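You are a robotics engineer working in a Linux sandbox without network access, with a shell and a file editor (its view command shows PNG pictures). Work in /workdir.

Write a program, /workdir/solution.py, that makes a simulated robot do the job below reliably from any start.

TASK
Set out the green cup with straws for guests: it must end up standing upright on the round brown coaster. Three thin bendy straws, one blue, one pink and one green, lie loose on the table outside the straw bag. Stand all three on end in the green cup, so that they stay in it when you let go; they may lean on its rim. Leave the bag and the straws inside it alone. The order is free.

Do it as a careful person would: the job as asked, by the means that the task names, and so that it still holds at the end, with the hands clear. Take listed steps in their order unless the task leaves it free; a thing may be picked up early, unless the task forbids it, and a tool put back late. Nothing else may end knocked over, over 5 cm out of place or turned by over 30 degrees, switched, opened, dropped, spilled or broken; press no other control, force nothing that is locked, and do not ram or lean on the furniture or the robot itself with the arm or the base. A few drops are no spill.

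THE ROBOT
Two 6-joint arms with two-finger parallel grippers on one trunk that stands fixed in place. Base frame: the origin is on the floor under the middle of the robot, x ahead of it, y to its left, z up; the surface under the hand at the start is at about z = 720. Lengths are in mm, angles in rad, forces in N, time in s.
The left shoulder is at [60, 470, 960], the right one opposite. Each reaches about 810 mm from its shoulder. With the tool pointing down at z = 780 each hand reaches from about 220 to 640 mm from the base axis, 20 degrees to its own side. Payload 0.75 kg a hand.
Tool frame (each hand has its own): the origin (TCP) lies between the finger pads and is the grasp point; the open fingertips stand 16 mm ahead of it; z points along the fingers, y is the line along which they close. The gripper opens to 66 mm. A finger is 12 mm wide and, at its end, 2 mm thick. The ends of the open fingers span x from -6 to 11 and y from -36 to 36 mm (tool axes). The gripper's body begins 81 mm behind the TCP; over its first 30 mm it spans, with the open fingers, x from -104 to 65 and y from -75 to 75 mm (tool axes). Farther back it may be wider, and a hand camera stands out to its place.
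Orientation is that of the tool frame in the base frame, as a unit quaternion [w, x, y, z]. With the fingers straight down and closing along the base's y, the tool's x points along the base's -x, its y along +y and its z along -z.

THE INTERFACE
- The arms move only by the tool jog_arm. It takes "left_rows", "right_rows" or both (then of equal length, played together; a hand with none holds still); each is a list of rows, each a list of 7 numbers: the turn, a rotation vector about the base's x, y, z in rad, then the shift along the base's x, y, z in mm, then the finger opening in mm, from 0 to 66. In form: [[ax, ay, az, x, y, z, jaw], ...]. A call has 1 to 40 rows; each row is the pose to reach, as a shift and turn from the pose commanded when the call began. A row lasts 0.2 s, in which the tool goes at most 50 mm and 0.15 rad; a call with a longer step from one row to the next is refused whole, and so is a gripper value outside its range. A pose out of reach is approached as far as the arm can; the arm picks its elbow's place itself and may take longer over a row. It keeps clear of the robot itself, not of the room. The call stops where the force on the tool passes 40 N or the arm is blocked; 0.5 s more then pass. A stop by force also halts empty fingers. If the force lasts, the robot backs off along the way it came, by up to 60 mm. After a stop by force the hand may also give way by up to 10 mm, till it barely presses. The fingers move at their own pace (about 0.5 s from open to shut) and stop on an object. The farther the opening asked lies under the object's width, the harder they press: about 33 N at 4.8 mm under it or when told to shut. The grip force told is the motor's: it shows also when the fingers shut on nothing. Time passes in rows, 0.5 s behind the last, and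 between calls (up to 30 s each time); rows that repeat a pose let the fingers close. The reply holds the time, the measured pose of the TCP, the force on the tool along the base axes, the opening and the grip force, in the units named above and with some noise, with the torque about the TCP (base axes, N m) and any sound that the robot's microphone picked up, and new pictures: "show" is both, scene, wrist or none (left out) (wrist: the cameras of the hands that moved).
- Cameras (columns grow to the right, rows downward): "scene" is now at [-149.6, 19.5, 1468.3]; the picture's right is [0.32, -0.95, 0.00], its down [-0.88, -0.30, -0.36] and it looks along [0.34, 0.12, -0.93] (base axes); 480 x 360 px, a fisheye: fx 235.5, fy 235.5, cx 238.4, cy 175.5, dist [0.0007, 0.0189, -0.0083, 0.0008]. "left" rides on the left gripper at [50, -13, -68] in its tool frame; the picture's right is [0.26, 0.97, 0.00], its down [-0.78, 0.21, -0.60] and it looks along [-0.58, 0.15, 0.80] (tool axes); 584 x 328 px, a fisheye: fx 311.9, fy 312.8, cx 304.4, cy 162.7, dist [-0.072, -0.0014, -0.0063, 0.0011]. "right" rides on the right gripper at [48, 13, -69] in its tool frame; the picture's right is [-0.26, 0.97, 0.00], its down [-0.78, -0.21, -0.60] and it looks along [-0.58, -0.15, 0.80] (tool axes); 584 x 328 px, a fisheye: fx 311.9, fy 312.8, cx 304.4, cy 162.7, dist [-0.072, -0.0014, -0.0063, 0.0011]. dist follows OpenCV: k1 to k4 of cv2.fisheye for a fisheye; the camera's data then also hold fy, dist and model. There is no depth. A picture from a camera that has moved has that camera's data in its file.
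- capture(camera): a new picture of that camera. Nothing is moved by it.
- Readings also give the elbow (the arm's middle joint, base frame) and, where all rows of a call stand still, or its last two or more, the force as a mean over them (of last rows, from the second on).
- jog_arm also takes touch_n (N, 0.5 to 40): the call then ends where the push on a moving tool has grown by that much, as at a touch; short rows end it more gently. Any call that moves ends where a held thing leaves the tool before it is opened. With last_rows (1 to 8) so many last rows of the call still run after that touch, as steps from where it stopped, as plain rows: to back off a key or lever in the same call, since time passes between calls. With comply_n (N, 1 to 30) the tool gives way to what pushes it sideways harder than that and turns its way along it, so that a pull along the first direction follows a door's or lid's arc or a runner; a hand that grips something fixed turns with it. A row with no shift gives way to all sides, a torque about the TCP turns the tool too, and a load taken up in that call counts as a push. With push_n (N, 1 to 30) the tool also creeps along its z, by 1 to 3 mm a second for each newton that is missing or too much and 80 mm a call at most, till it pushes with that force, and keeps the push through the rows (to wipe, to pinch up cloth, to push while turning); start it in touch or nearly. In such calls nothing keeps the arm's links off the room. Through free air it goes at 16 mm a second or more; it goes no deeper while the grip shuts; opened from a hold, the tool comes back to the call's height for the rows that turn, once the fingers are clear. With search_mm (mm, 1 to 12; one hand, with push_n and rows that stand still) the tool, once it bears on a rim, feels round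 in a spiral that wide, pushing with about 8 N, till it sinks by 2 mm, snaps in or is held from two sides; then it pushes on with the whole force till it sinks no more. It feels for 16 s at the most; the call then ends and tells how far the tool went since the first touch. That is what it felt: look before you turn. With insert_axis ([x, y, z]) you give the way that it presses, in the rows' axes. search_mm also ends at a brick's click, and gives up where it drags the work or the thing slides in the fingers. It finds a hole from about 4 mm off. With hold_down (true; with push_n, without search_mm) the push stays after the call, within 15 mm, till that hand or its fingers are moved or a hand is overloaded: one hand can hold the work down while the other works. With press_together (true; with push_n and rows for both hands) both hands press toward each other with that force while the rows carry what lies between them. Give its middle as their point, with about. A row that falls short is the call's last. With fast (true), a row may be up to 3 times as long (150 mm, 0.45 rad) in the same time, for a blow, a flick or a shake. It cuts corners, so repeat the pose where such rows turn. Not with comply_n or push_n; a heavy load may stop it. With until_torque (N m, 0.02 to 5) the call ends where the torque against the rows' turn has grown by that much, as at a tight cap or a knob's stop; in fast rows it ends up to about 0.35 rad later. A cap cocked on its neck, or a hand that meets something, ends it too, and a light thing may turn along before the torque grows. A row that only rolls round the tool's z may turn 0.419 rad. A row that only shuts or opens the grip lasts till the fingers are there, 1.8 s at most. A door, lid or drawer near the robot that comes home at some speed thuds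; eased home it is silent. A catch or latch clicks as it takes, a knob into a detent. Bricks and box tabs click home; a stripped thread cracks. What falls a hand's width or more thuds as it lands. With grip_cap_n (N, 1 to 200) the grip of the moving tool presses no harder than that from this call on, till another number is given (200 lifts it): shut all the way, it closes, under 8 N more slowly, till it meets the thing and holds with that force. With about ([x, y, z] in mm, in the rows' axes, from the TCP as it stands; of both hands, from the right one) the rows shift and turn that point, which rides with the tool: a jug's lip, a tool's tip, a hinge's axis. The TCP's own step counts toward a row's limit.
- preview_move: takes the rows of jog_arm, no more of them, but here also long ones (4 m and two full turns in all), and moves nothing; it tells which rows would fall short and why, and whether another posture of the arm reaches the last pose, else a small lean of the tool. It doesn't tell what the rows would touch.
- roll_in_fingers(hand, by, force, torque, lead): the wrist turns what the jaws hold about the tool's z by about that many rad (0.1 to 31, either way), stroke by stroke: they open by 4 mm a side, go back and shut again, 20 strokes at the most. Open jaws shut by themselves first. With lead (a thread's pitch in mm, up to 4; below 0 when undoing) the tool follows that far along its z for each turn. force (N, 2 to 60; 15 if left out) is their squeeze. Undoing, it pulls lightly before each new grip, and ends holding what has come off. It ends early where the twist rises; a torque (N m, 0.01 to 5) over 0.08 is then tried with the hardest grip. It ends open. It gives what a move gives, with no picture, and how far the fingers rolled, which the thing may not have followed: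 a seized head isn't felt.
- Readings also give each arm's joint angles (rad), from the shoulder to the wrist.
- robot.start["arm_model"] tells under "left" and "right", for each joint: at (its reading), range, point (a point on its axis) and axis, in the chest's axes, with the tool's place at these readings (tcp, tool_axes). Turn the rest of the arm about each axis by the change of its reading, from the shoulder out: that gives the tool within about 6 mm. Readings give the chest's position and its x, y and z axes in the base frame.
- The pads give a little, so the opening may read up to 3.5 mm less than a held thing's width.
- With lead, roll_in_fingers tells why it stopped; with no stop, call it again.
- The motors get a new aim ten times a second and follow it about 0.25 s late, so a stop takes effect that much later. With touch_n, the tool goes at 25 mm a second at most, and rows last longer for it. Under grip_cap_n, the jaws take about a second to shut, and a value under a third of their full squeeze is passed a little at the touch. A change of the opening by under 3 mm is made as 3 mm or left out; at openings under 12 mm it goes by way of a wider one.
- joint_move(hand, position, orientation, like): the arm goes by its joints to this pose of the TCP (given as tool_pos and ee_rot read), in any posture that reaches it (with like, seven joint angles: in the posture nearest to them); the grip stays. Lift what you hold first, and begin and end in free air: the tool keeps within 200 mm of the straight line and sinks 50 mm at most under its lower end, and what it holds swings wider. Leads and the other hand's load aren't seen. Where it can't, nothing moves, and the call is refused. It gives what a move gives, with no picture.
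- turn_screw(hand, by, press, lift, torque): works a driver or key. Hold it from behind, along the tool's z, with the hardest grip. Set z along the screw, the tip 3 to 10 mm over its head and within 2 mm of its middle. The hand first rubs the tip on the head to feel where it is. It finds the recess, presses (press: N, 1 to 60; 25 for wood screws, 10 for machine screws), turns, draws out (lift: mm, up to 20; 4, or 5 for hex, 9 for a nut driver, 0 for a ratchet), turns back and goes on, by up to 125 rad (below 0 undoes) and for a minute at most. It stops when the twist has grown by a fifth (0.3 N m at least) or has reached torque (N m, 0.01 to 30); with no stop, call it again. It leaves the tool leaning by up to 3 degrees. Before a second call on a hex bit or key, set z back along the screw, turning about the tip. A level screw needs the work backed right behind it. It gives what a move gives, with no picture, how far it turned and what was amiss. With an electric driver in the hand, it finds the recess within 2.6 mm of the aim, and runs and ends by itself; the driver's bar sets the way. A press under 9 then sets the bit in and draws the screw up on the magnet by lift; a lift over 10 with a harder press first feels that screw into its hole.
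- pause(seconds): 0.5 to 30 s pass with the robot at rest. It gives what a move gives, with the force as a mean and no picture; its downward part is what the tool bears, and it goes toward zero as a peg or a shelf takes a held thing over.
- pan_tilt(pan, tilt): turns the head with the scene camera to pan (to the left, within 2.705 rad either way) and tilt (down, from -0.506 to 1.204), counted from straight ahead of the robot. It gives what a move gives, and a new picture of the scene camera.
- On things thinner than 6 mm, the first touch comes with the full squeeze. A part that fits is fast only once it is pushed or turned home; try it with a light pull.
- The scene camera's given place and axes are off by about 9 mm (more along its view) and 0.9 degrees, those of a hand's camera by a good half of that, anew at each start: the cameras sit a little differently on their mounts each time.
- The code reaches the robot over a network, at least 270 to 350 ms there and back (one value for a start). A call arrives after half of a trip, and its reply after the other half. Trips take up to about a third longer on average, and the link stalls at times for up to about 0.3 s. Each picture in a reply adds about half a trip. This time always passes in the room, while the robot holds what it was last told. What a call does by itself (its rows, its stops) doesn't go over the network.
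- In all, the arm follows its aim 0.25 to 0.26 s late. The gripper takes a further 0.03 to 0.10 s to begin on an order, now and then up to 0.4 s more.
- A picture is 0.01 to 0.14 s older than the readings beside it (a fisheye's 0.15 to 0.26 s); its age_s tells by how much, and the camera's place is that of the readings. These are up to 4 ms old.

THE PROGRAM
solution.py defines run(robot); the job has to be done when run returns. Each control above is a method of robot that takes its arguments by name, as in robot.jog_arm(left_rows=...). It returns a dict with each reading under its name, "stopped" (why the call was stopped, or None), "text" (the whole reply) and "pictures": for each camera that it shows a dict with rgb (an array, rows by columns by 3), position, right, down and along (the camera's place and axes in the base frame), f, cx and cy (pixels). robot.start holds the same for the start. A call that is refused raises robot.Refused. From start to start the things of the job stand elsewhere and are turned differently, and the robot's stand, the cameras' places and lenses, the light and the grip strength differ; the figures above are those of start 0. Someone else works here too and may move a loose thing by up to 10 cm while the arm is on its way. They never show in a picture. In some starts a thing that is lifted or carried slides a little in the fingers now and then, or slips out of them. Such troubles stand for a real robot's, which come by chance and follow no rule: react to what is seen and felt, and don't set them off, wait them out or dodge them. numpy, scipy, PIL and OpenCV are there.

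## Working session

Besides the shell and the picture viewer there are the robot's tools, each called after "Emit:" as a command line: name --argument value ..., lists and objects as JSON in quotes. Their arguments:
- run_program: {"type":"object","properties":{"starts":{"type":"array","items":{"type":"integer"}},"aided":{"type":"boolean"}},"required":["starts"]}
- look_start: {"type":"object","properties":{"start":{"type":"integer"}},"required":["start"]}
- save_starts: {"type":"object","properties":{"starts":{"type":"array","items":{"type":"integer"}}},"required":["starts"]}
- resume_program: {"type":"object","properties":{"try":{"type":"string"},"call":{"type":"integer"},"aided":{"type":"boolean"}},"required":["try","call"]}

Start 0 reads:
t: 0.0
left_tool_pos: [368.5, 199.0, 1038.3]
left_ee_rot: [-0.005, 0.0, 1.0, 0.004]
left_contact_force: [-0.4, 0.0, 0.8]
left_moment: [0.01, 0.03, 0.03]
left_width: 66.1
left_grasp_force: 0.1
left_joint angles: [0.721, 0.183, 0.0, 1.408, 0.0, 1.562, 0.721]
left_elbow: [144.9, 395.0, 1244.0]
right_tool_pos: [343.1, -84.9, 968.0]
right_ee_rot: [-0.004, -0.001, 1.0, -0.005]
right_contact_force: [0.0, 1.1, -0.3]
right_moment: [-0.04, -0.05, 0.03]
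right_width: 66.1
right_grasp_force: 0.0
right_joint angles: [0.935, 0.445, 0.0, 1.251, 0.002, 1.459, 0.934]
right_elbow: [168.0, -323.0, 1205.1]
chest position: [0.1, 0.0, 960.0]
chest axes: [[1.0, 0.0, 0.0], [0.0, 1.0, 0.0], [0.0, 0.0, 1.0]]
head pan, tilt: [0.326, 1.201]
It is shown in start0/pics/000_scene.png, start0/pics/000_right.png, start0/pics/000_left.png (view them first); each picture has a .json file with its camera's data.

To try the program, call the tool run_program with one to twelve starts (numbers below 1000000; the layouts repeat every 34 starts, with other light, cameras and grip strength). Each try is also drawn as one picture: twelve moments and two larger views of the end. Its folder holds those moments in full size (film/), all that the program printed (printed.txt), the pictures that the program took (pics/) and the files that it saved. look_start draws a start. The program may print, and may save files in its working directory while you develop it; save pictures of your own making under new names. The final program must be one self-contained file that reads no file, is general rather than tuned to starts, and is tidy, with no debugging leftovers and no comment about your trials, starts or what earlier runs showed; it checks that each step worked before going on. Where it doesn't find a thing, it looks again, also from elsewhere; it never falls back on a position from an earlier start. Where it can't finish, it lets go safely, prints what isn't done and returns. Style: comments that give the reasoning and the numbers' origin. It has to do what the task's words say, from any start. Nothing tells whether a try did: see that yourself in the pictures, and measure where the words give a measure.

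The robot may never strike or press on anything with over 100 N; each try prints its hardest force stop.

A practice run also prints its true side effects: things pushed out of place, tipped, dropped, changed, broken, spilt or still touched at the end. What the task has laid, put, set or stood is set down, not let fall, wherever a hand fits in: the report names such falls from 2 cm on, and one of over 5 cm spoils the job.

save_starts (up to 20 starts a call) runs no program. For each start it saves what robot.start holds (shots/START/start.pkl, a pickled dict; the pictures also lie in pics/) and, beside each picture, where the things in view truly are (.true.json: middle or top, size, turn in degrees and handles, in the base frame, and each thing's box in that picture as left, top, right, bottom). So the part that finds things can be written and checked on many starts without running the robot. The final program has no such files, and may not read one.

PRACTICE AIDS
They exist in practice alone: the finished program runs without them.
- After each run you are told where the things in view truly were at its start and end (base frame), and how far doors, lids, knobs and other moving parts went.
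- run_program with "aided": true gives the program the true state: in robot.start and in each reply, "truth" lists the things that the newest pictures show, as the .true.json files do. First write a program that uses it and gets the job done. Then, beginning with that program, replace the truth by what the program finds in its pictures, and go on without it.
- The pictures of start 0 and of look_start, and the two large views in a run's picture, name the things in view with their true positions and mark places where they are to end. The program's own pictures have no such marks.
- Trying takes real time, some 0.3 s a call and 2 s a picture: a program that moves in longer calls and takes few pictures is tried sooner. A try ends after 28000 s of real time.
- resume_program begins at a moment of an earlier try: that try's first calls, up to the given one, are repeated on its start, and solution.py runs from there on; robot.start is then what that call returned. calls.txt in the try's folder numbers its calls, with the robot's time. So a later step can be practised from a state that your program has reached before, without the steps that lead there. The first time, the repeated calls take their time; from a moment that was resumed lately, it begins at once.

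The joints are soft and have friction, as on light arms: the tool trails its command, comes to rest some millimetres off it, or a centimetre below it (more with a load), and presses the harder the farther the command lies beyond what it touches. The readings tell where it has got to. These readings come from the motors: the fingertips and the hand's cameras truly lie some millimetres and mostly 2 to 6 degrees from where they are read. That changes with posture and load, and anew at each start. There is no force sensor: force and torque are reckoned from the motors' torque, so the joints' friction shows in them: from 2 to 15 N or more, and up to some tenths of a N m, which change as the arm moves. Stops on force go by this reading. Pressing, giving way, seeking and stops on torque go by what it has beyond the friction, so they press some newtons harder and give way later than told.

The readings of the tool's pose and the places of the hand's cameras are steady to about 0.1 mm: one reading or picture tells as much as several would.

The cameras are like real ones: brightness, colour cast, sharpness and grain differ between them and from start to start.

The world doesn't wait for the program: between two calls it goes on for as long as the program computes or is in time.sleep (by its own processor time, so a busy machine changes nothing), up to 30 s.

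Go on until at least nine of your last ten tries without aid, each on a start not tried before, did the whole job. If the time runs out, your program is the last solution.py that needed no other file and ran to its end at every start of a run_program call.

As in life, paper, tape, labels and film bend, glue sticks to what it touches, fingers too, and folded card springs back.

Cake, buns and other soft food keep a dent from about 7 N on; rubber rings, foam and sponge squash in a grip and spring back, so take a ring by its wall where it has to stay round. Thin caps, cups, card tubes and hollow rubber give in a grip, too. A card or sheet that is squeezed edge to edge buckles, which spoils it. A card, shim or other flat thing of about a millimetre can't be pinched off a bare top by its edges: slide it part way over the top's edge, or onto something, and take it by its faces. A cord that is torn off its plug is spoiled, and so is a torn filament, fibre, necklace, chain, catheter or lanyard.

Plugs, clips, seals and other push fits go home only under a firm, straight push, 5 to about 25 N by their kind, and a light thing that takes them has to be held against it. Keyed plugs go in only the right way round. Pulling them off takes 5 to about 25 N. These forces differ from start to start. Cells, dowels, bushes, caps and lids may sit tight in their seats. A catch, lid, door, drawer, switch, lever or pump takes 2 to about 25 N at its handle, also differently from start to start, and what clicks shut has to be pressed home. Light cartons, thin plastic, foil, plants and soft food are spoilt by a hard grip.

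```bash
cd /workdir && ls -laR . | head -50 && cat start0/pics/*.json && nproc && free -g && python3 -c "import cv2, numpy, scipy; print(cv2.__version__, numpy.__version__, scipy.__version__)"; pip list 2>/dev/null
```

```text
.:
total 16
drwxr-xr-x  4 agent agent 4096 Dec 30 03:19 .
drwxr-xr-x 22 root  root  4096 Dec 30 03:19 ..
drwxr-xr-x  2 agent agent 4096 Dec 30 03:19 pics
drwxr-xr-x  3 agent agent 4096 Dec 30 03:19 start0

./pics:
total 8
drwxr-xr-x 2 agent agent 4096 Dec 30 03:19 .
drwxr-xr-x 4 agent agent 4096 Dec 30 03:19 ..

./start0:
total 12
drwxr-xr-x 3 agent agent 4096 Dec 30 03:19 .
drwxr-xr-x 4 agent agent 4096 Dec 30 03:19 ..
drwxr-xr-x 2 agent agent 4096 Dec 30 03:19 pics

./start0/pics:
total 852
drwxr-xr-x 2 agent agent   4096 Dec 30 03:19 .
drwxr-xr-x 3 agent agent   4096 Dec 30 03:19 ..
-rw-r--r-- 1 agent agent    271 Jan  1  1970 000_left.json
-rw-r--r-- 1 agent agent 302929 Jan  1  1970 000_left.png
-rw-r--r-- 1 agent agent    273 Jan  1  1970 000_right.json
-rw-r--r-- 1 agent agent 272949 Jan  1  1970 000_right.png
-rw-r--r-- 1 agent agent    270 Jan  1  1970 000_scene.json
-rw-r--r-- 1 agent agent 271749 Jan  1  1970 000_scene.png
{"position": [319.0, 183.6, 1108.3], "right": [-0.2551, 0.9668, 0.0101], "down": [0.781, 0.1999, 0.5917], "along": [0.5701, 0.1588, -0.806], "f": 311.9, "cx": 304.4, "cy": 162.7, "fy": 312.8, "dist": [-0.072, -0.0014, -0.0063, 0.0011], "model": "fisheye", "age_s": 0.176}{"position": [296.6, -71.6, 1037.4], "right": [0.2543, 0.967, -0.0123], "down": [0.7806, -0.1977, 0.593], "along": [0.5709, -0.1603, -0.8052], "f": 311.9, "cx": 304.4, "cy": 162.7, "fy": 312.8, "dist": [-0.072, -0.0014, -0.0063, 0.0011], "model": "fisheye", "age_s": 0.188}{"position": [-149.6, 19.5, 1468.3], "right": [0.3208, -0.9472, 0.0], "down": [-0.8828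, -0.299, -0.3624], "along": [0.3432, 0.1162, -0.932], "f": 235.5, "cx": 238.4, "cy": 175.5, "fy": 235.5, "dist": [0.0007, 0.0189, -0.0083, 0.0008], "model": "fisheye", "age_s": 0.185}2
               total        used        free      shared  buff/cache   available
Mem:               3           0           3           0           0           3
Swap:              0           0           0
4.12.0 2.3.5 1.16.1
```

View /workdir/start0/pics/000_scene.png

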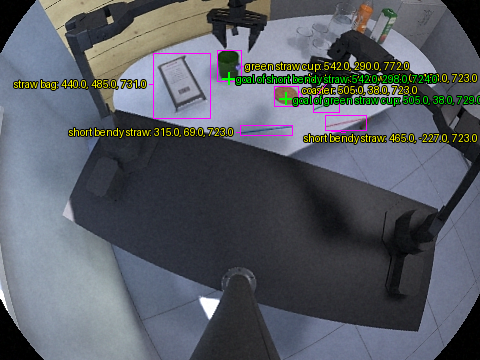

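View /workdir/start0/pics/000_right.png

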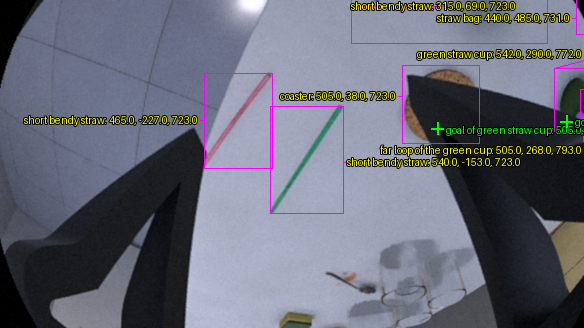

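View /workdir/start0/pics/000_left.png

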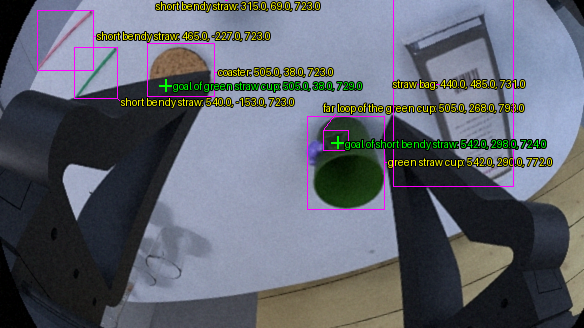

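Emit:
save_starts --starts '[0,1,2,3,4,5,6,7,8,9,10,11,12,13,14,15,16,17,18,19]'

```text
shots/0: start.pkl, pics/000_scene.true.json, pics/000_right.true.json, pics/000_left.true.json
shots/1: start.pkl, pics/000_scene.true.json, pics/000_right.true.json, pics/000_left.true.json
shots/2: start.pkl, pics/000_scene.true.json, pics/000_right.true.json, pics/000_left.true.json
shots/3: start.pkl, pics/000_scene.true.json, pics/000_right.true.json, pics/000_left.true.json
shots/4: start.pkl, pics/000_scene.true.json, pics/000_right.true.json, pics/000_left.true.json
shots/5: start.pkl, pics/000_scene.true.json, pics/000_right.true.json, pics/000_left.true.json
shots/6: start.pkl, pics/000_scene.true.json, pics/000_right.true.json, pics/000_left.true.json
shots/7: start.pkl, pics/000_scene.true.json, pics/000_right.true.json, pics/000_left.true.json
shots/8: start.pkl, pics/000_scene.true.json, pics/000_right.true.json, pics/000_left.true.json
shots/9: start.pkl, pics/000_scene.true.json, pics/000_right.true.json, pics/000_left.true.json
shots/10: start.pkl, pics/000_scene.true.json, pics/000_right.true.json, pics/000_left.true.json
shots/11: start.pkl, pics/000_scene.true.json, pics/000_right.true.json, pics/000_left.true.json
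shots/12: start.pkl, pics/000_scene.true.json, pics/000_right.true.json, pics/000_left.true.json
shots/13: start.pkl, pics/000_scene.true.json, pics/000_right.true.json, pics/000_left.true.json
shots/14: start.pkl, pics/000_scene.true.json, pics/000_right.true.json, pics/000_left.true.json
shots/15: start.pkl, pics/000_scene.true.json, pics/000_right.true.json, pics/000_left.true.json
shots/16: start.pkl, pics/000_scene.true.json, pics/000_right.true.json, pics/000_left.true.json
shots/17: start.pkl, pics/000_scene.true.json, pics/000_right.true.json, pics/000_left.true.json
shots/18: start.pkl, pics/000_scene.true.json, pics/000_right.true.json, pics/000_left.true.json
shots/19: start.pkl, pics/000_scene.true.json, pics/000_right.true.json, pics/000_left.true.json
```

```bash
cd /workdir && ls -R shots/0 && cat shots/0/pics/000_scene.true.json && echo && cat shots/0/pics/000_left.true.json && python3 -c "
import pickle
d=pickle.load(open('shots/0/start.pkl','rb'))
for k,v in d.items():
    if k=='pictures':
        for c,p in v.items(): print(c,{kk:(vv if kk!='rgb' else vv.shape) for kk,vv in p.items()})
    else: print(k,':',v)
"
```

```text
shots/0:
pics
start.pkl

shots/0/pics:
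000_left.json
000_left.png
000_left.true.json
000_right.json
000_right.png
000_right.true.json
000_scene.json
000_scene.png
000_scene.true.json
{"time_s": 0.0, "things": [{"name": "green straw cup", "centre": [542.0, 290.0, 772.0], "size": [91.0, 103.0, 103.0], "yaw": 172.0, "tilt": 0, "foot_top_z": [720.0, 823.0], "box": [217, 50, 241, 81]}, {"name": "coaster", "centre": [505.0, 38.0, 723.0], "size": [100.0, 100.0, 6.0], "yaw": -45.0, "tilt": 0, "foot_top_z": [720.0, 726.0], "box": [274, 86, 298, 106]}, {"name": "short bendy straw", "centre": [315.0, 69.0, 723.0], "size": [197.0, 6.0, 6.0], "yaw": -62.0, "tilt": 0, "foot_top_z": [721.0, 726.0], "box": [240, 125, 292, 135]}, {"name": "green cup", "top": [542.0, 298.0, 724.0], "size": [57.0, 57.0], "yaw": 172.0}, {"name": "short bendy straw", "centre": [465.0, -227.0, 723.0], "size": [197.0, 6.0, 6.0], "yaw": 124.0, "tilt": 0, "foot_top_z": [721.0, 726.0], "box": [325, 115, 366, 130]}, {"name": "short bendy straw", "centre": [540.0, -153.0, 723.0], "size": [197.0, 6.0, 6.0], "yaw": -45.0, "tilt": 0, "foot_top_z": [721.0, 726.0], "box": [313, 98, 339, 112]}, {"name": "far loop of the green cup", "centre": [505.0, 268.0, 793.0], "moves": "turns", "axis": [-0.62, 0.79, 0.0], "pivot": [505.0, 269.0, 808.0], "now": 0.0, "shut_open": [0.0, 160.0]}, {"name": "straw bag", "centre": [440.0, 485.0, 731.0], "corners": [[511.0, 648.0, 725.0], [263.0, 421.0, 726.0], [366.0, 319.0, 726.0], [614.0, 546.0, 724.0]], "top_z": 746.0, "box": [153, 53, 210, 118]}]}
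{"time_s": 0.0, "things": [{"name": "green straw cup", "centre": [542.0, 290.0, 772.0], "size": [91.0, 103.0, 103.0], "yaw": 172.0, "tilt": 0, "foot_top_z": [720.0, 823.0], "box": [307, 116, 384, 209]}, {"name": "coaster", "centre": [505.0, 38.0, 723.0], "size": [100.0, 100.0, 6.0], "yaw": -45.0, "tilt": 0, "foot_top_z": [720.0, 726.0], "box": [147, 43, 214, 96]}, {"name": "short bendy straw", "centre": [315.0, 69.0, 723.0], "size": [197.0, 6.0, 6.0], "yaw": -62.0, "tilt": 0, "foot_top_z": [721.0, 726.0], "box": [156, -67, 299, -15]}, {"name": "green cup", "top": [542.0, 298.0, 724.0], "size": [57.0, 57.0], "yaw": 172.0}, {"name": "short bendy straw", "centre": [465.0, -227.0, 723.0], "size": [197.0, 6.0, 6.0], "yaw": 124.0, "tilt": 0, "foot_top_z": [721.0, 726.0], "box": [37, 10, 93, 70]}, {"name": "short bendy straw", "centre": [540.0, -153.0, 723.0], "size": [197.0, 6.0, 6.0], "yaw": -45.0, "tilt": 0, "foot_top_z": [721.0, 726.0], "box": [74, 47, 117, 98]}, {"name": "far loop of the green cup", "centre": [505.0, 268.0, 793.0], "moves": "turns", "axis": [-0.62, 0.79, 0.0], "pivot": [505.0, 269.0, 808.0], "now": 0.0, "shut_open": [0.0, 160.0], "box": [323, 130, 348, 150]}, {"name": "straw bag", "centre": [440.0, 485.0, 731.0], "corners": [[511.0, 648.0, 725.0], [263.0, 421.0, 726.0], [366.0, 319.0, 726.0], [614.0, 546.0, 724.0]], "top_z": 746.0, "box": [393, -15, 513, 186]}]}stopped : None
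text : t: 0.0
left_tool_pos: [368.5, 199.0, 1038.3]
left_ee_rot: [-0.005, 0.0, 1.0, 0.004]
left_contact_force: [-0.4, 0.0, 0.8]
left_moment: [0.01, 0.03, 0.03]
left_width: 66.1
left_grasp_force: 0.1
left_joint angles: [0.721, 0.183, 0.0, 1.408, 0.0, 1.562, 0.721]
left_elbow: [144.9, 395.0, 1244.0]
right_tool_pos: [343.1, -84.9, 968.0]
right_ee_rot: [-0.004, -0.001, 1.0, -0.005]
right_contact_force: [0.0, 1.1, -0.3]
right_moment: [-0.04, -0.05, 0.03]
right_width: 66.1
right_grasp_force: 0.0
right_joint angles: [0.935, 0.445, 0.0, 1.251, 0.002, 1.459, 0.934]
right_elbow: [168.0, -323.0, 1205.1]
chest position: [0.1, 0.0, 960.0]
chest axes: [[1.0, 0.0, 0.0], [0.0, 1.0, 0.0], [0.0, 0.0, 1.0]]
head pan, tilt: [0.326, 1.201]
t : 0.0
left_tool_pos : [368.5, 199.0, 1038.3]
left_ee_rot : [-0.005, 0.0, 1.0, 0.004]
left_contact_force : [-0.4, 0.0, 0.8]
left_moment : [0.01, 0.03, 0.03]
left_width : 66.1
left_grasp_force : 0.1
left_joint angles : [0.721, 0.183, 0.0, 1.408, 0.0, 1.562, 0.721]
left_elbow : [144.9, 395.0, 1244.0]
right_tool_pos : [343.1, -84.9, 968.0]
right_ee_rot : [-0.004, -0.001, 1.0, -0.005]
right_contact_force : [0.0, 1.1, -0.3]
right_moment : [-0.04, -0.05, 0.03]
right_width : 66.1
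right_grasp_force : 0.0
right_joint angles : [0.935, 0.445, 0.0, 1.251, 0.002, 1.459, 0.934]
right_elbow : [168.0, -323.0, 1205.1]
chest position : [0.1, 0.0, 960.0]
chest axes : [[1.0, 0.0, 0.0], [0.0, 1.0, 0.0], [0.0, 0.0, 1.0]]
head pan, tilt : [0.326, 1.201]
scene {'position': array([-149.6,   19.5, 1468.3]), 'right': array([ 0.3208, -0.9472,  0.    ]), 'down': array([-0.8828, -0.299 , -0.3624]), 'along': array([ 0.3432,  0.1162, -0.932 ]), 'f': 235.5, 'cx': 238.4, 'cy': 175.5, 'fy': 235.5, 'dist': array([ 0.0007,  0.0189, -0.0083,  0.0008]), 'model': 'fisheye', 'age_s': 0.185, 'rgb': (360, 480, 3)}
right {'position': array([ 296.6,  -71.6, 1037.4]), 'right': array([ 0.2543,  0.967 , -0.0123]), 'down': array([ 0.7806, -0.1977,  0.593 ]), 'along': array([ 0.5709, -0.1603, -0.8052]), 'f': 311.9, 'cx': 304.4, 'cy': 162.7, 'fy': 312.8, 'dist': array([-0.072 , -0.0014, -0.0063,  0.0011]), 'model': 'fisheye', 'age_s': 0.188, 'rgb': (328, 584, 3)}
left {'position': array([ 319. ,  183.6, 1108.3]), 'right': array([-0.2551,  0.9668,  0.0101]), 'down': array([0.781 , 0.1999, 0.5917]), 'along': array([ 0.5701,  0.1588, -0.806 ]), 'f': 311.9, 'cx': 304.4, 'cy': 162.7, 'fy': 312.8, 'dist': array([-0.072 , -0.0014, -0.0063,  0.0011]), 'model': 'fisheye', 'age_s': 0.176, 'rgb': (328, 584, 3)}
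arm_model : {'left': {'at': [0.72152, 0.18343, 0.00017, 1.40831, -0.00017, 1.56277, 0.72012], 'range': [[-3.05433, 3.05433], [-1.81514, 1.22173], [0.0, 0.0], [0.03491, 3.10669], [-3.05433, 3.05433], [-1.8326, 2.19911], [-3.05433, 3.05433]], 'point': [[60.0, 470.0, -48.0], [60.0, 470.0, 0.0], [60.0, 470.0, 0.0], [145.0, 395.2, 284.1], [295.1, 263.1, 279.9], [370.2, 197.1, 277.8], [369.2, 198.0, 173.1]], 'axis': [[0.0, 0.0, -1.0], [0.6606, 0.7508, 0.0], [0.0, 0.0, 0.0], [0.6606, 0.7508, 0.0], [-0.7506, 0.6604, 0.0209], [0.6606, 0.7508, 0.0002], [0.0096, -0.0087, 0.9999]], 'slides': [False, False, False, False, False, False, False], 'tcp': [368.4, 198.8, 78.1], 'tool_axes': [[-1.0, 0.0006, 0.0088], [0.0007, 1.0, 0.0087], [-0.0088, 0.0087, -0.9999]]}, 'right': {'at': [0.93619, 0.44523, 0.0, 1.2507, 0.00122, 1.4591, 0.9334], 'range': [[-3.05433, 3.05433], [-1.81514, 1.22173], [0.0, 0.0], [0.03491, 3.10669], [-3.05433, 3.05433], [-1.8326, 2.19911], [-3.05433, 3.05433]], 'point': [[60.0, -470.0, -48.1], [60.0, -470.0, 0.0], [60.0, -470.0, 0.0], [168.5, -322.7, 245.1], [286.1, -162.9, 220.1], [344.9, -83.0, 207.6], [344.0, -84.0, 102.9]], 'axis': [[0.0, 0.0, 1.0], [-0.8053, 0.5928, 0.0], [0.0, 0.0, 0.0], [-0.8053, 0.5928, 0.0], [0.5882, 0.799, -0.1249], [-0.8052, 0.593, 0.0012], [-0.009, -0.0102, -0.9999]], 'slides': [False, False, False, False, False, False, False], 'tcp': [343.2, -85.0, 7.9], 'tool_axes': [[-1.0, -0.0019, 0.0082], [-0.002, 0.9999, -0.0102], [-0.0082, -0.0102, -0.9999]]}}
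```

Emit:
save_starts --starts '[20,21,22,23,24,25,26,27,28,29,30,31,32,33]'

```text
shots/20: start.pkl, pics/000_scene.true.json, pics/000_right.true.json, pics/000_left.true.json
shots/21: start.pkl, pics/000_scene.true.json, pics/000_right.true.json, pics/000_left.true.json
shots/22: start.pkl, pics/000_scene.true.json, pics/000_right.true.json, pics/000_left.true.json
shots/23: start.pkl, pics/000_scene.true.json, pics/000_right.true.json, pics/000_left.true.json
shots/24: start.pkl, pics/000_scene.true.json, pics/000_right.true.json, pics/000_left.true.json
shots/25: start.pkl, pics/000_scene.true.json, pics/000_right.true.json, pics/000_left.true.json
shots/26: start.pkl, pics/000_scene.true.json, pics/000_right.true.json, pics/000_left.true.json
shots/27: start.pkl, pics/000_scene.true.json, pics/000_right.true.json, pics/000_left.true.json
shots/28: start.pkl, pics/000_scene.true.json, pics/000_right.true.json, pics/000_left.true.json
shots/29: start.pkl, pics/000_scene.true.json, pics/000_right.true.json, pics/000_left.true.json
shots/30: start.pkl, pics/000_scene.true.json, pics/000_right.true.json, pics/000_left.true.json
shots/31: start.pkl, pics/000_scene.true.json, pics/000_right.true.json, pics/000_left.true.json
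shots/32: start.pkl, pics/000_scene.true.json, pics/000_right.true.json, pics/000_left.true.json
shots/33: start.pkl, pics/000_scene.true.json, pics/000_right.true.json, pics/000_left.true.json
```

```bash
cd /workdir && cat > mont.py <<'E'
import pickle,numpy as np,cv2,sys
from PIL import Image
def mont(starts,cam,name,cols=3,scale=1):
    ims=[]
    for s in starts:
        d=pickle.load(open(f'shots/{s}/start.pkl','rb'))
        im=d['pictures'][cam]['rgb'].copy()
        im=cv2.resize(im,None,fx=scale,fy=scale,interpolation=cv2.INTER_CUBIC)
        cv2.putText(im,str(s),(5,20),0,0.7,(255,255,0),2)
        ims.append(im)
    while len(ims)%cols: ims.append(np.zeros_like(ims[0]))
    Image.fromarray(np.vstack([np.hstack(ims[i:i+cols]) for i in range(0,len(ims),cols)])).save(name)
if __name__=='__main__':
    mont(range(0,9),'scene','m0.png',3,1.3)
    mont(range(9,18),'scene','m1.png',3,1.3)
    mont(range(0,9),'left','m2.png',3)
    mont(range(0,9),'right','m3.png',3)
E
python3 mont.py; python3 -c "
import json,glob
for s in range(20):
    th={}
    seen=[]
    for c in ['scene','left','right']:
        for t in json.load(open(f'shots/{s}/pics/000_{c}.true.json'))['things']:
            k=(t['name'],tuple(t.get('centre',t.get('top'))))
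            if k not in seen: seen.append(k); th[k]=t
    print(s)
    for k in sorted(th): 
        t=th[k]; print('   ',k,t.get('size'),t.get('yaw'),t.get('foot_top_z'))
"
```

```text
0
    ('coaster', (505.0, 38.0, 723.0)) [100.0, 100.0, 6.0] -45.0 [720.0, 726.0]
    ('far loop of the green cup', (505.0, 268.0, 793.0)) None None None
    ('green cup', (542.0, 298.0, 724.0)) [57.0, 57.0] 172.0 None
    ('green straw cup', (542.0, 290.0, 772.0)) [91.0, 103.0, 103.0] 172.0 [720.0, 823.0]
    ('short bendy straw', (315.0, 69.0, 723.0)) [197.0, 6.0, 6.0] -62.0 [721.0, 726.0]
    ('short bendy straw', (465.0, -227.0, 723.0)) [197.0, 6.0, 6.0] 124.0 [721.0, 726.0]
    ('short bendy straw', (540.0, -153.0, 723.0)) [197.0, 6.0, 6.0] -45.0 [721.0, 726.0]
    ('straw bag', (440.0, 485.0, 731.0)) None None None
1
    ('coaster', (537.0, 10.0, 723.0)) [100.0, 100.0, 6.0] -29.0 [720.0, 726.0]
    ('green cup', (624.0, 211.0, 724.0)) [57.0, 57.0] 142.0 None
    ('green straw cup', (620.0, 204.0, 772.0)) [91.0, 103.0, 103.0] 142.0 [720.0, 823.0]
    ('short bendy straw', (367.0, 33.0, 723.0)) [197.0, 6.0, 6.0] 61.0 [721.0, 726.0]
    ('short bendy straw', (428.0, -170.0, 723.0)) [197.0, 6.0, 6.0] -130.0 [721.0, 726.0]
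    ('short bendy straw', (454.0, 240.0, 723.0)) [197.0, 6.0, 6.0] -34.0 [721.0, 726.0]
2
    ('coaster', (481.0, -5.0, 723.0)) [100.0, 100.0, 6.0] 63.0 [720.0, 726.0]
    ('green cup', (682.0, 149.0, 724.0)) [57.0, 57.0] 141.0 None
    ('green straw cup', (678.0, 142.0, 772.0)) [91.0, 103.0, 103.0] 141.0 [720.0, 823.0]
    ('short bendy straw', (292.0, -140.0, 723.0)) [197.0, 6.0, 6.0] -90.0 [721.0, 726.0]
    ('short bendy straw', (341.0, 38.0, 723.0)) [197.0, 6.0, 6.0] 50.0 [721.0, 726.0]
    ('short bendy straw', (386.0, 235.0, 723.0)) [197.0, 6.0, 6.0] 69.0 [721.0, 726.0]
    ('straw bag', (654.0, 382.0, 731.0)) None None None
    ('teaspoon', (522.0, -370.0, 727.0)) [140.0, 29.0, 14.0] -10.0 [720.0, 734.0]
    ('tumbler', (542.0, -250.0, 766.0)) [80.0, 78.0, 92.0] -90.0 [720.0, 812.0]
    ('tumbler', (652.0, -240.0, 766.0)) [80.0, 78.0, 92.0] -90.0 [720.0, 812.0]
3
    ('coaster', (592.0, 76.0, 723.0)) [100.0, 100.0, 6.0] 123.0 [720.0, 726.0]
    ('green straw cup', (602.0, 286.0, 772.0)) [91.0, 103.0, 103.0] 53.0 [720.0, 823.0]
    ('short bendy straw', (306.0, -87.0, 723.0)) [197.0, 6.0, 6.0] -43.0 [721.0, 726.0]
    ('short bendy straw', (473.0, -25.0, 723.0)) [197.0, 6.0, 6.0] 170.0 [721.0, 726.0]
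    ('short bendy straw', (525.0, -168.0, 723.0)) [197.0, 6.0, 6.0] -45.0 [721.0, 726.0]
    ('straw bag', (440.0, 485.0, 731.0)) None None None
4
    ('coaster', (501.0, 156.0, 723.0)) [100.0, 100.0, 6.0] 94.0 [720.0, 726.0]
    ('far loop of the green cup', (699.0, 290.0, 793.0)) None None None
    ('green cup', (725.0, 251.0, 724.0)) [57.0, 57.0] 77.0 None
    ('green straw cup', (717.0, 252.0, 772.0)) [91.0, 103.0, 103.0] 77.0 [720.0, 823.0]
    ('short bendy straw', (241.0, -8.0, 723.0)) [197.0, 6.0, 6.0] -100.0 [721.0, 726.0]
    ('short bendy straw', (293.0, 176.0, 723.0)) [197.0, 6.0, 6.0] -93.0 [721.0, 726.0]
    ('short bendy straw', (432.0, -183.0, 723.0)) [197.0, 6.0, 6.0] 93.0 [721.0, 726.0]
    ('straw bag', (655.0, 432.0, 731.0)) None None None
    ('teaspoon', (680.0, -320.0, 727.0)) [140.0, 29.0, 14.0] -10.0 [720.0, 734.0]
    ('tumbler', (700.0, -200.0, 766.0)) [80.0, 78.0, 92.0] -90.0 [720.0, 812.0]
5
    ('coaster', (590.0, 45.0, 723.0)) [100.0, 100.0, 6.0] 27.0 [720.0, 726.0]
    ('green cup', (349.0, 141.0, 724.0)) [57.0, 57.0] -43.0 None
    ('green straw cup', (353.0, 147.0, 772.0)) [91.0, 103.0, 103.0] -43.0 [720.0, 823.0]
    ('near loop of the green cup', (301.0, 138.0, 793.0)) None None None
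    ('short bendy straw', (253.0, 58.0, 723.0)) [197.0, 6.0, 6.0] 126.0 [721.0, 726.0]
    ('short bendy straw', (373.0, -135.0, 723.0)) [197.0, 6.0, 6.0] 136.0 [721.0, 726.0]
    ('short bendy straw', (511.0, -182.0, 723.0)) [197.0, 6.0, 6.0] -45.0 [721.0, 726.0]
    ('straw bag', (440.0, 485.0, 731.0)) None None None
6
    ('coaster', (492.0, -28.0, 723.0)) [100.0, 100.0, 6.0] -47.0 [720.0, 726.0]
    ('green straw cup', (609.0, 166.0, 772.0)) [91.0, 103.0, 103.0] -102.0 [720.0, 823.0]
    ('near loop of the green cup', (574.0, 206.0, 793.0)) None None None
    ('short bendy straw', (294.0, -190.0, 723.0)) [197.0, 6.0, 6.0] -90.0 [721.0, 726.0]
    ('short bendy straw', (321.0, -25.0, 723.0)) [197.0, 6.0, 6.0] -4.0 [721.0, 726.0]
    ('short bendy straw', (365.0, 156.0, 723.0)) [197.0, 6.0, 6.0] -72.0 [721.0, 726.0]
    ('straw bag', (704.0, 332.0, 731.0)) None None None
    ('tumbler', (544.0, -300.0, 766.0)) [80.0, 78.0, 92.0] -90.0 [720.0, 812.0]
    ('tumbler', (654.0, -290.0, 766.0)) [80.0, 78.0, 92.0] -90.0 [720.0, 812.0]
7
    ('coaster', (542.0, 147.0, 723.0)) [100.0, 100.0, 6.0] -119.0 [720.0, 726.0]
    ('far loop of the green cup', (625.0, 352.0, 793.0)) None None None
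    ('green straw cup', (627.0, 308.0, 772.0)) [91.0, 103.0, 103.0] 55.0 [720.0, 823.0]
    ('near loop of the green cup', (643.0, 258.0, 793.0)) None None None
    ('short bendy straw', (238.0, -14.0, 723.0)) [197.0, 6.0, 6.0] -114.0 [721.0, 726.0]
    ('short bendy straw', (284.0, 291.0, 723.0)) [197.0, 6.0, 6.0] -103.0 [721.0, 726.0]
    ('short bendy straw', (454.0, -20.0, 723.0)) [197.0, 6.0, 6.0] -163.0 [721.0, 726.0]
    ('teaspoon', (556.0, -270.0, 727.0)) [140.0, 29.0, 14.0] -10.0 [720.0, 734.0]
    ('tumbler', (576.0, -150.0, 766.0)) [80.0, 78.0, 92.0] -90.0 [720.0, 812.0]
8
    ('coaster', (579.0, -165.0, 723.0)) [100.0, 100.0, 6.0] 138.0 [720.0, 726.0]
    ('green cup', (542.0, -6.0, 724.0)) [57.0, 57.0] -14.0 None
    ('green straw cup', (543.0, 2.0, 772.0)) [91.0, 103.0, 103.0] -14.0 [720.0, 823.0]
    ('near loop of the green cup', (502.0, -32.0, 793.0)) None None None
    ('short bendy straw', (291.0, -272.0, 723.0)) [197.0, 6.0, 6.0] 149.0 [721.0, 726.0]
    ('short bendy straw', (405.0, 14.0, 723.0)) [197.0, 6.0, 6.0] 131.0 [721.0, 726.0]
    ('short bendy straw', (431.0, -247.0, 723.0)) [197.0, 6.0, 6.0] -83.0 [721.0, 726.0]
    ('straw bag', (654.0, 232.0, 731.0)) None None None
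    ('tumbler', (670.0, -452.0, 766.0)) [80.0, 78.0, 92.0] -90.0 [720.0, 812.0]
    ('tumbler', (780.0, -442.0, 766.0)) [80.0, 78.0, 92.0] -90.0 [720.0, 812.0]
9
    ('coaster', (493.0, -112.0, 723.0)) [100.0, 100.0, 6.0] -13.0 [720.0, 726.0]
    ('green straw cup', (663.0, 131.0, 772.0)) [91.0, 103.0, 103.0] 20.0 [720.0, 823.0]
    ('short bendy straw', (410.0, -316.0, 723.0)) [197.0, 6.0, 6.0] 5.0 [721.0, 726.0]
    ('short bendy straw', (477.0, -272.0, 723.0)) [197.0, 6.0, 6.0] -175.0 [721.0, 726.0]
    ('short bendy straw', (523.0, 51.0, 723.0)) [197.0, 6.0, 6.0] 88.0 [721.0, 726.0]
    ('teaspoon', (650.0, -506.0, 727.0)) [140.0, 29.0, 14.0] -10.0 [720.0, 734.0]
    ('tumbler', (670.0, -386.0, 766.0)) [80.0, 78.0, 92.0] -90.0 [720.0, 812.0]
    ('tumbler', (780.0, -376.0, 766.0)) [80.0, 78.0, 92.0] -90.0 [720.0, 812.0]
10
    ('coaster', (562.0, 40.0, 723.0)) [100.0, 100.0, 6.0] -106.0 [720.0, 726.0]
    ('green cup', (623.0, 218.0, 724.0)) [57.0, 57.0] -23.0 None
    ('green straw cup', (625.0, 225.0, 772.0)) [91.0, 103.0, 103.0] -23.0 [720.0, 823.0]
    ('near loop of the green cup', (580.0, 199.0, 793.0)) None None None
    ('short bendy straw', (301.0, -104.0, 723.0)) [197.0, 6.0, 6.0] -100.0 [721.0, 726.0]
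    ('short bendy straw', (331.0, -90.0, 723.0)) [197.0, 6.0, 6.0] -90.0 [721.0, 726.0]
    ('short bendy straw', (339.0, 210.0, 723.0)) [197.0, 6.0, 6.0] 29.0 [721.0, 726.0]
    ('straw bag', (755.0, 432.0, 731.0)) None None None
    ('teaspoon', (561.0, -320.0, 727.0)) [140.0, 29.0, 14.0] -10.0 [720.0, 734.0]
    ('tumbler', (581.0, -200.0, 766.0)) [80.0, 78.0, 92.0] -90.0 [720.0, 812.0]
11
    ('coaster', (519.0, -67.0, 723.0)) [100.0, 100.0, 6.0] 25.0 [720.0, 726.0]
    ('far loop of the green cup', (558.0, 173.0, 793.0)) None None None
    ('green cup', (604.0, 163.0, 724.0)) [57.0, 57.0] 122.0 None
    ('green straw cup', (598.0, 158.0, 772.0)) [91.0, 103.0, 103.0] 122.0 [720.0, 823.0]
    ('short bendy straw', (263.0, 51.0, 723.0)) [197.0, 6.0, 6.0] 34.0 [721.0, 726.0]
    ('short bendy straw', (347.0, -140.0, 723.0)) [197.0, 6.0, 6.0] -90.0 [721.0, 726.0]
    ('short bendy straw', (400.0, 198.0, 723.0)) [197.0, 6.0, 6.0] -10.0 [721.0, 726.0]
    ('teaspoon', (577.0, -370.0, 727.0)) [140.0, 29.0, 14.0] -10.0 [720.0, 734.0]
    ('tumbler', (597.0, -250.0, 766.0)) [80.0, 78.0, 92.0] -90.0 [720.0, 812.0]
    ('tumbler', (707.0, -240.0, 766.0)) [80.0, 78.0, 92.0] -90.0 [720.0, 812.0]
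    ('tumbler', (712.0, -340.0, 766.0)) [80.0, 78.0, 92.0] -90.0 [720.0, 812.0]
12
    ('coaster', (598.0, -167.0, 723.0)) [100.0, 100.0, 6.0] -40.0 [720.0, 726.0]
    ('far loop of the green cup', (504.0, 194.0, 793.0)) None None None
    ('green straw cup', (543.0, 174.0, 772.0)) [91.0, 103.0, 103.0] 114.0 [720.0, 823.0]
    ('short bendy straw', (330.0, -157.0, 723.0)) [197.0, 6.0, 6.0] 109.0 [721.0, 726.0]
    ('short bendy straw', (378.0, -240.0, 723.0)) [197.0, 6.0, 6.0] -90.0 [721.0, 726.0]
    ('short bendy straw', (387.0, 104.0, 723.0)) [197.0, 6.0, 6.0] 42.0 [721.0, 726.0]
    ('tumbler', (628.0, -350.0, 766.0)) [80.0, 78.0, 92.0] -90.0 [720.0, 812.0]
13
    ('coaster', (524.0, 13.0, 723.0)) [100.0, 100.0, 6.0] 175.0 [720.0, 726.0]
    ('green straw cup', (706.0, 224.0, 772.0)) [91.0, 103.0, 103.0] -39.0 [720.0, 823.0]
    ('near loop of the green cup', (655.0, 211.0, 793.0)) None None None
    ('short bendy straw', (270.0, -144.0, 723.0)) [197.0, 6.0, 6.0] -95.0 [721.0, 726.0]
    ('short bendy straw', (308.0, -140.0, 723.0)) [197.0, 6.0, 6.0] -90.0 [721.0, 726.0]
    ('short bendy straw', (326.0, 211.0, 723.0)) [197.0, 6.0, 6.0] -130.0 [721.0, 726.0]
    ('teaspoon', (538.0, -370.0, 727.0)) [140.0, 29.0, 14.0] -10.0 [720.0, 734.0]
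    ('tumbler', (558.0, -250.0, 766.0)) [80.0, 78.0, 92.0] -90.0 [720.0, 812.0]
    ('tumbler', (668.0, -240.0, 766.0)) [80.0, 78.0, 92.0] -90.0 [720.0, 812.0]
14
    ('coaster', (597.0, -117.0, 723.0)) [100.0, 100.0, 6.0] -86.0 [720.0, 726.0]
    ('far loop of the green cup', (411.0, 88.0, 793.0)) None None None
    ('green cup', (458.0, 86.0, 724.0)) [57.0, 57.0] 131.0 None
    ('green straw cup', (453.0, 80.0, 772.0)) [91.0, 103.0, 103.0] 131.0 [720.0, 823.0]
    ('near loop of the green cup', (505.0, 84.0, 793.0)) None None None
    ('short bendy straw', (266.0, -330.0, 723.0)) [197.0, 6.0, 6.0] 84.0 [721.0, 726.0]
    ('short bendy straw', (337.0, -114.0, 723.0)) [197.0, 6.0, 6.0] 132.0 [721.0, 726.0]
    ('short bendy straw', (471.0, -271.0, 723.0)) [197.0, 6.0, 6.0] 177.0 [721.0, 726.0]
    ('straw bag', (654.0, 232.0, 731.0)) None None None
    ('tumbler', (597.0, -400.0, 766.0)) [80.0, 78.0, 92.0] -90.0 [720.0, 812.0]
15
    ('coaster', (516.0, -49.0, 723.0)) [100.0, 100.0, 6.0] -15.0 [720.0, 726.0]
    ('green straw cup', (560.0, 149.0, 772.0)) [91.0, 103.0, 103.0] -34.0 [720.0, 823.0]
    ('near loop of the green cup', (511.0, 132.0, 793.0)) None None None
    ('short bendy straw', (267.0, -161.0, 723.0)) [197.0, 6.0, 6.0] -93.0 [721.0, 726.0]
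    ('short bendy straw', (298.0, 110.0, 723.0)) [197.0, 6.0, 6.0] 147.0 [721.0, 726.0]
    ('short bendy straw', (537.0, -213.0, 723.0)) [197.0, 6.0, 6.0] -50.0 [721.0, 726.0]
16
    ('coaster', (566.0, -119.0, 723.0)) [100.0, 100.0, 6.0] -123.0 [720.0, 726.0]
    ('far loop of the green cup', (491.0, 89.0, 793.0)) None None None
    ('green straw cup', (534.0, 92.0, 772.0)) [91.0, 103.0, 103.0] 146.0 [720.0, 823.0]
    ('short bendy straw', (225.0, -176.0, 723.0)) [197.0, 6.0, 6.0] 82.0 [721.0, 726.0]
    ('short bendy straw', (394.0, 219.0, 723.0)) [197.0, 6.0, 6.0] 81.0 [721.0, 726.0]
    ('short bendy straw', (472.0, -261.0, 723.0)) [197.0, 6.0, 6.0] -178.0 [721.0, 726.0]
17
    ('coaster', (449.0, -97.0, 723.0)) [100.0, 100.0, 6.0] -71.0 [720.0, 726.0]
    ('green cup', (399.0, 205.0, 724.0)) [57.0, 57.0] 49.0 None
    ('green straw cup', (393.0, 209.0, 772.0)) [91.0, 103.0, 103.0] 49.0 [720.0, 823.0]
    ('near loop of the green cup', (403.0, 158.0, 793.0)) None None None
    ('short bendy straw', (238.0, -190.0, 723.0)) [197.0, 6.0, 6.0] -90.0 [721.0, 726.0]
    ('short bendy straw', (241.0, -53.0, 723.0)) [197.0, 6.0, 6.0] -18.0 [721.0, 726.0]
    ('short bendy straw', (280.0, 234.0, 723.0)) [197.0, 6.0, 6.0] -91.0 [721.0, 726.0]
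    ('straw bag', (654.0, 332.0, 731.0)) None None None
    ('tumbler', (488.0, -300.0, 766.0)) [80.0, 78.0, 92.0] -90.0 [720.0, 812.0]
    ('tumbler', (598.0, -290.0, 766.0)) [80.0, 78.0, 92.0] -90.0 [720.0, 812.0]
18
    ('coaster', (492.0, 47.0, 723.0)) [100.0, 100.0, 6.0] 144.0 [720.0, 726.0]
    ('green cup', (681.0, 182.0, 724.0)) [57.0, 57.0] -116.0 None
    ('green straw cup', (688.0, 179.0, 772.0)) [91.0, 103.0, 103.0] -116.0 [720.0, 823.0]
    ('near loop of the green cup', (665.0, 226.0, 793.0)) None None None
    ('short bendy straw', (234.0, -12.0, 723.0)) [197.0, 6.0, 6.0] -104.0 [721.0, 726.0]
    ('short bendy straw', (330.0, 234.0, 723.0)) [197.0, 6.0, 6.0] 128.0 [721.0, 726.0]
    ('short bendy straw', (350.0, -40.0, 723.0)) [197.0, 6.0, 6.0] -90.0 [721.0, 726.0]
    ('teaspoon', (580.0, -270.0, 727.0)) [140.0, 29.0, 14.0] -10.0 [720.0, 734.0]
    ('tumbler', (600.0, -150.0, 766.0)) [80.0, 78.0, 92.0] -90.0 [720.0, 812.0]
19
    ('coaster', (465.0, -100.0, 723.0)) [100.0, 100.0, 6.0] 43.0 [720.0, 726.0]
    ('far loop of the green cup', (374.0, 218.0, 793.0)) None None None
    ('green cup', (403.0, 181.0, 724.0)) [57.0, 57.0] 82.0 None
    ('green straw cup', (395.0, 181.0, 772.0)) [91.0, 103.0, 103.0] 82.0 [720.0, 823.0]
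    ('near loop of the green cup', (432.0, 144.0, 793.0)) None None None
    ('short bendy straw', (232.0, -118.0, 723.0)) [197.0, 6.0, 6.0] 70.0 [721.0, 726.0]
    ('short bendy straw', (235.0, 202.0, 723.0)) [197.0, 6.0, 6.0] -54.0 [721.0, 726.0]
    ('short bendy straw', (278.0, -190.0, 723.0)) [197.0, 6.0, 6.0] -90.0 [721.0, 726.0]
    ('tumbler', (528.0, -300.0, 766.0)) [80.0, 78.0, 92.0] -90.0 [720.0, 812.0]
    ('tumbler', (638.0, -290.0, 766.0)) [80.0, 78.0, 92.0] -90.0 [720.0, 812.0]
```

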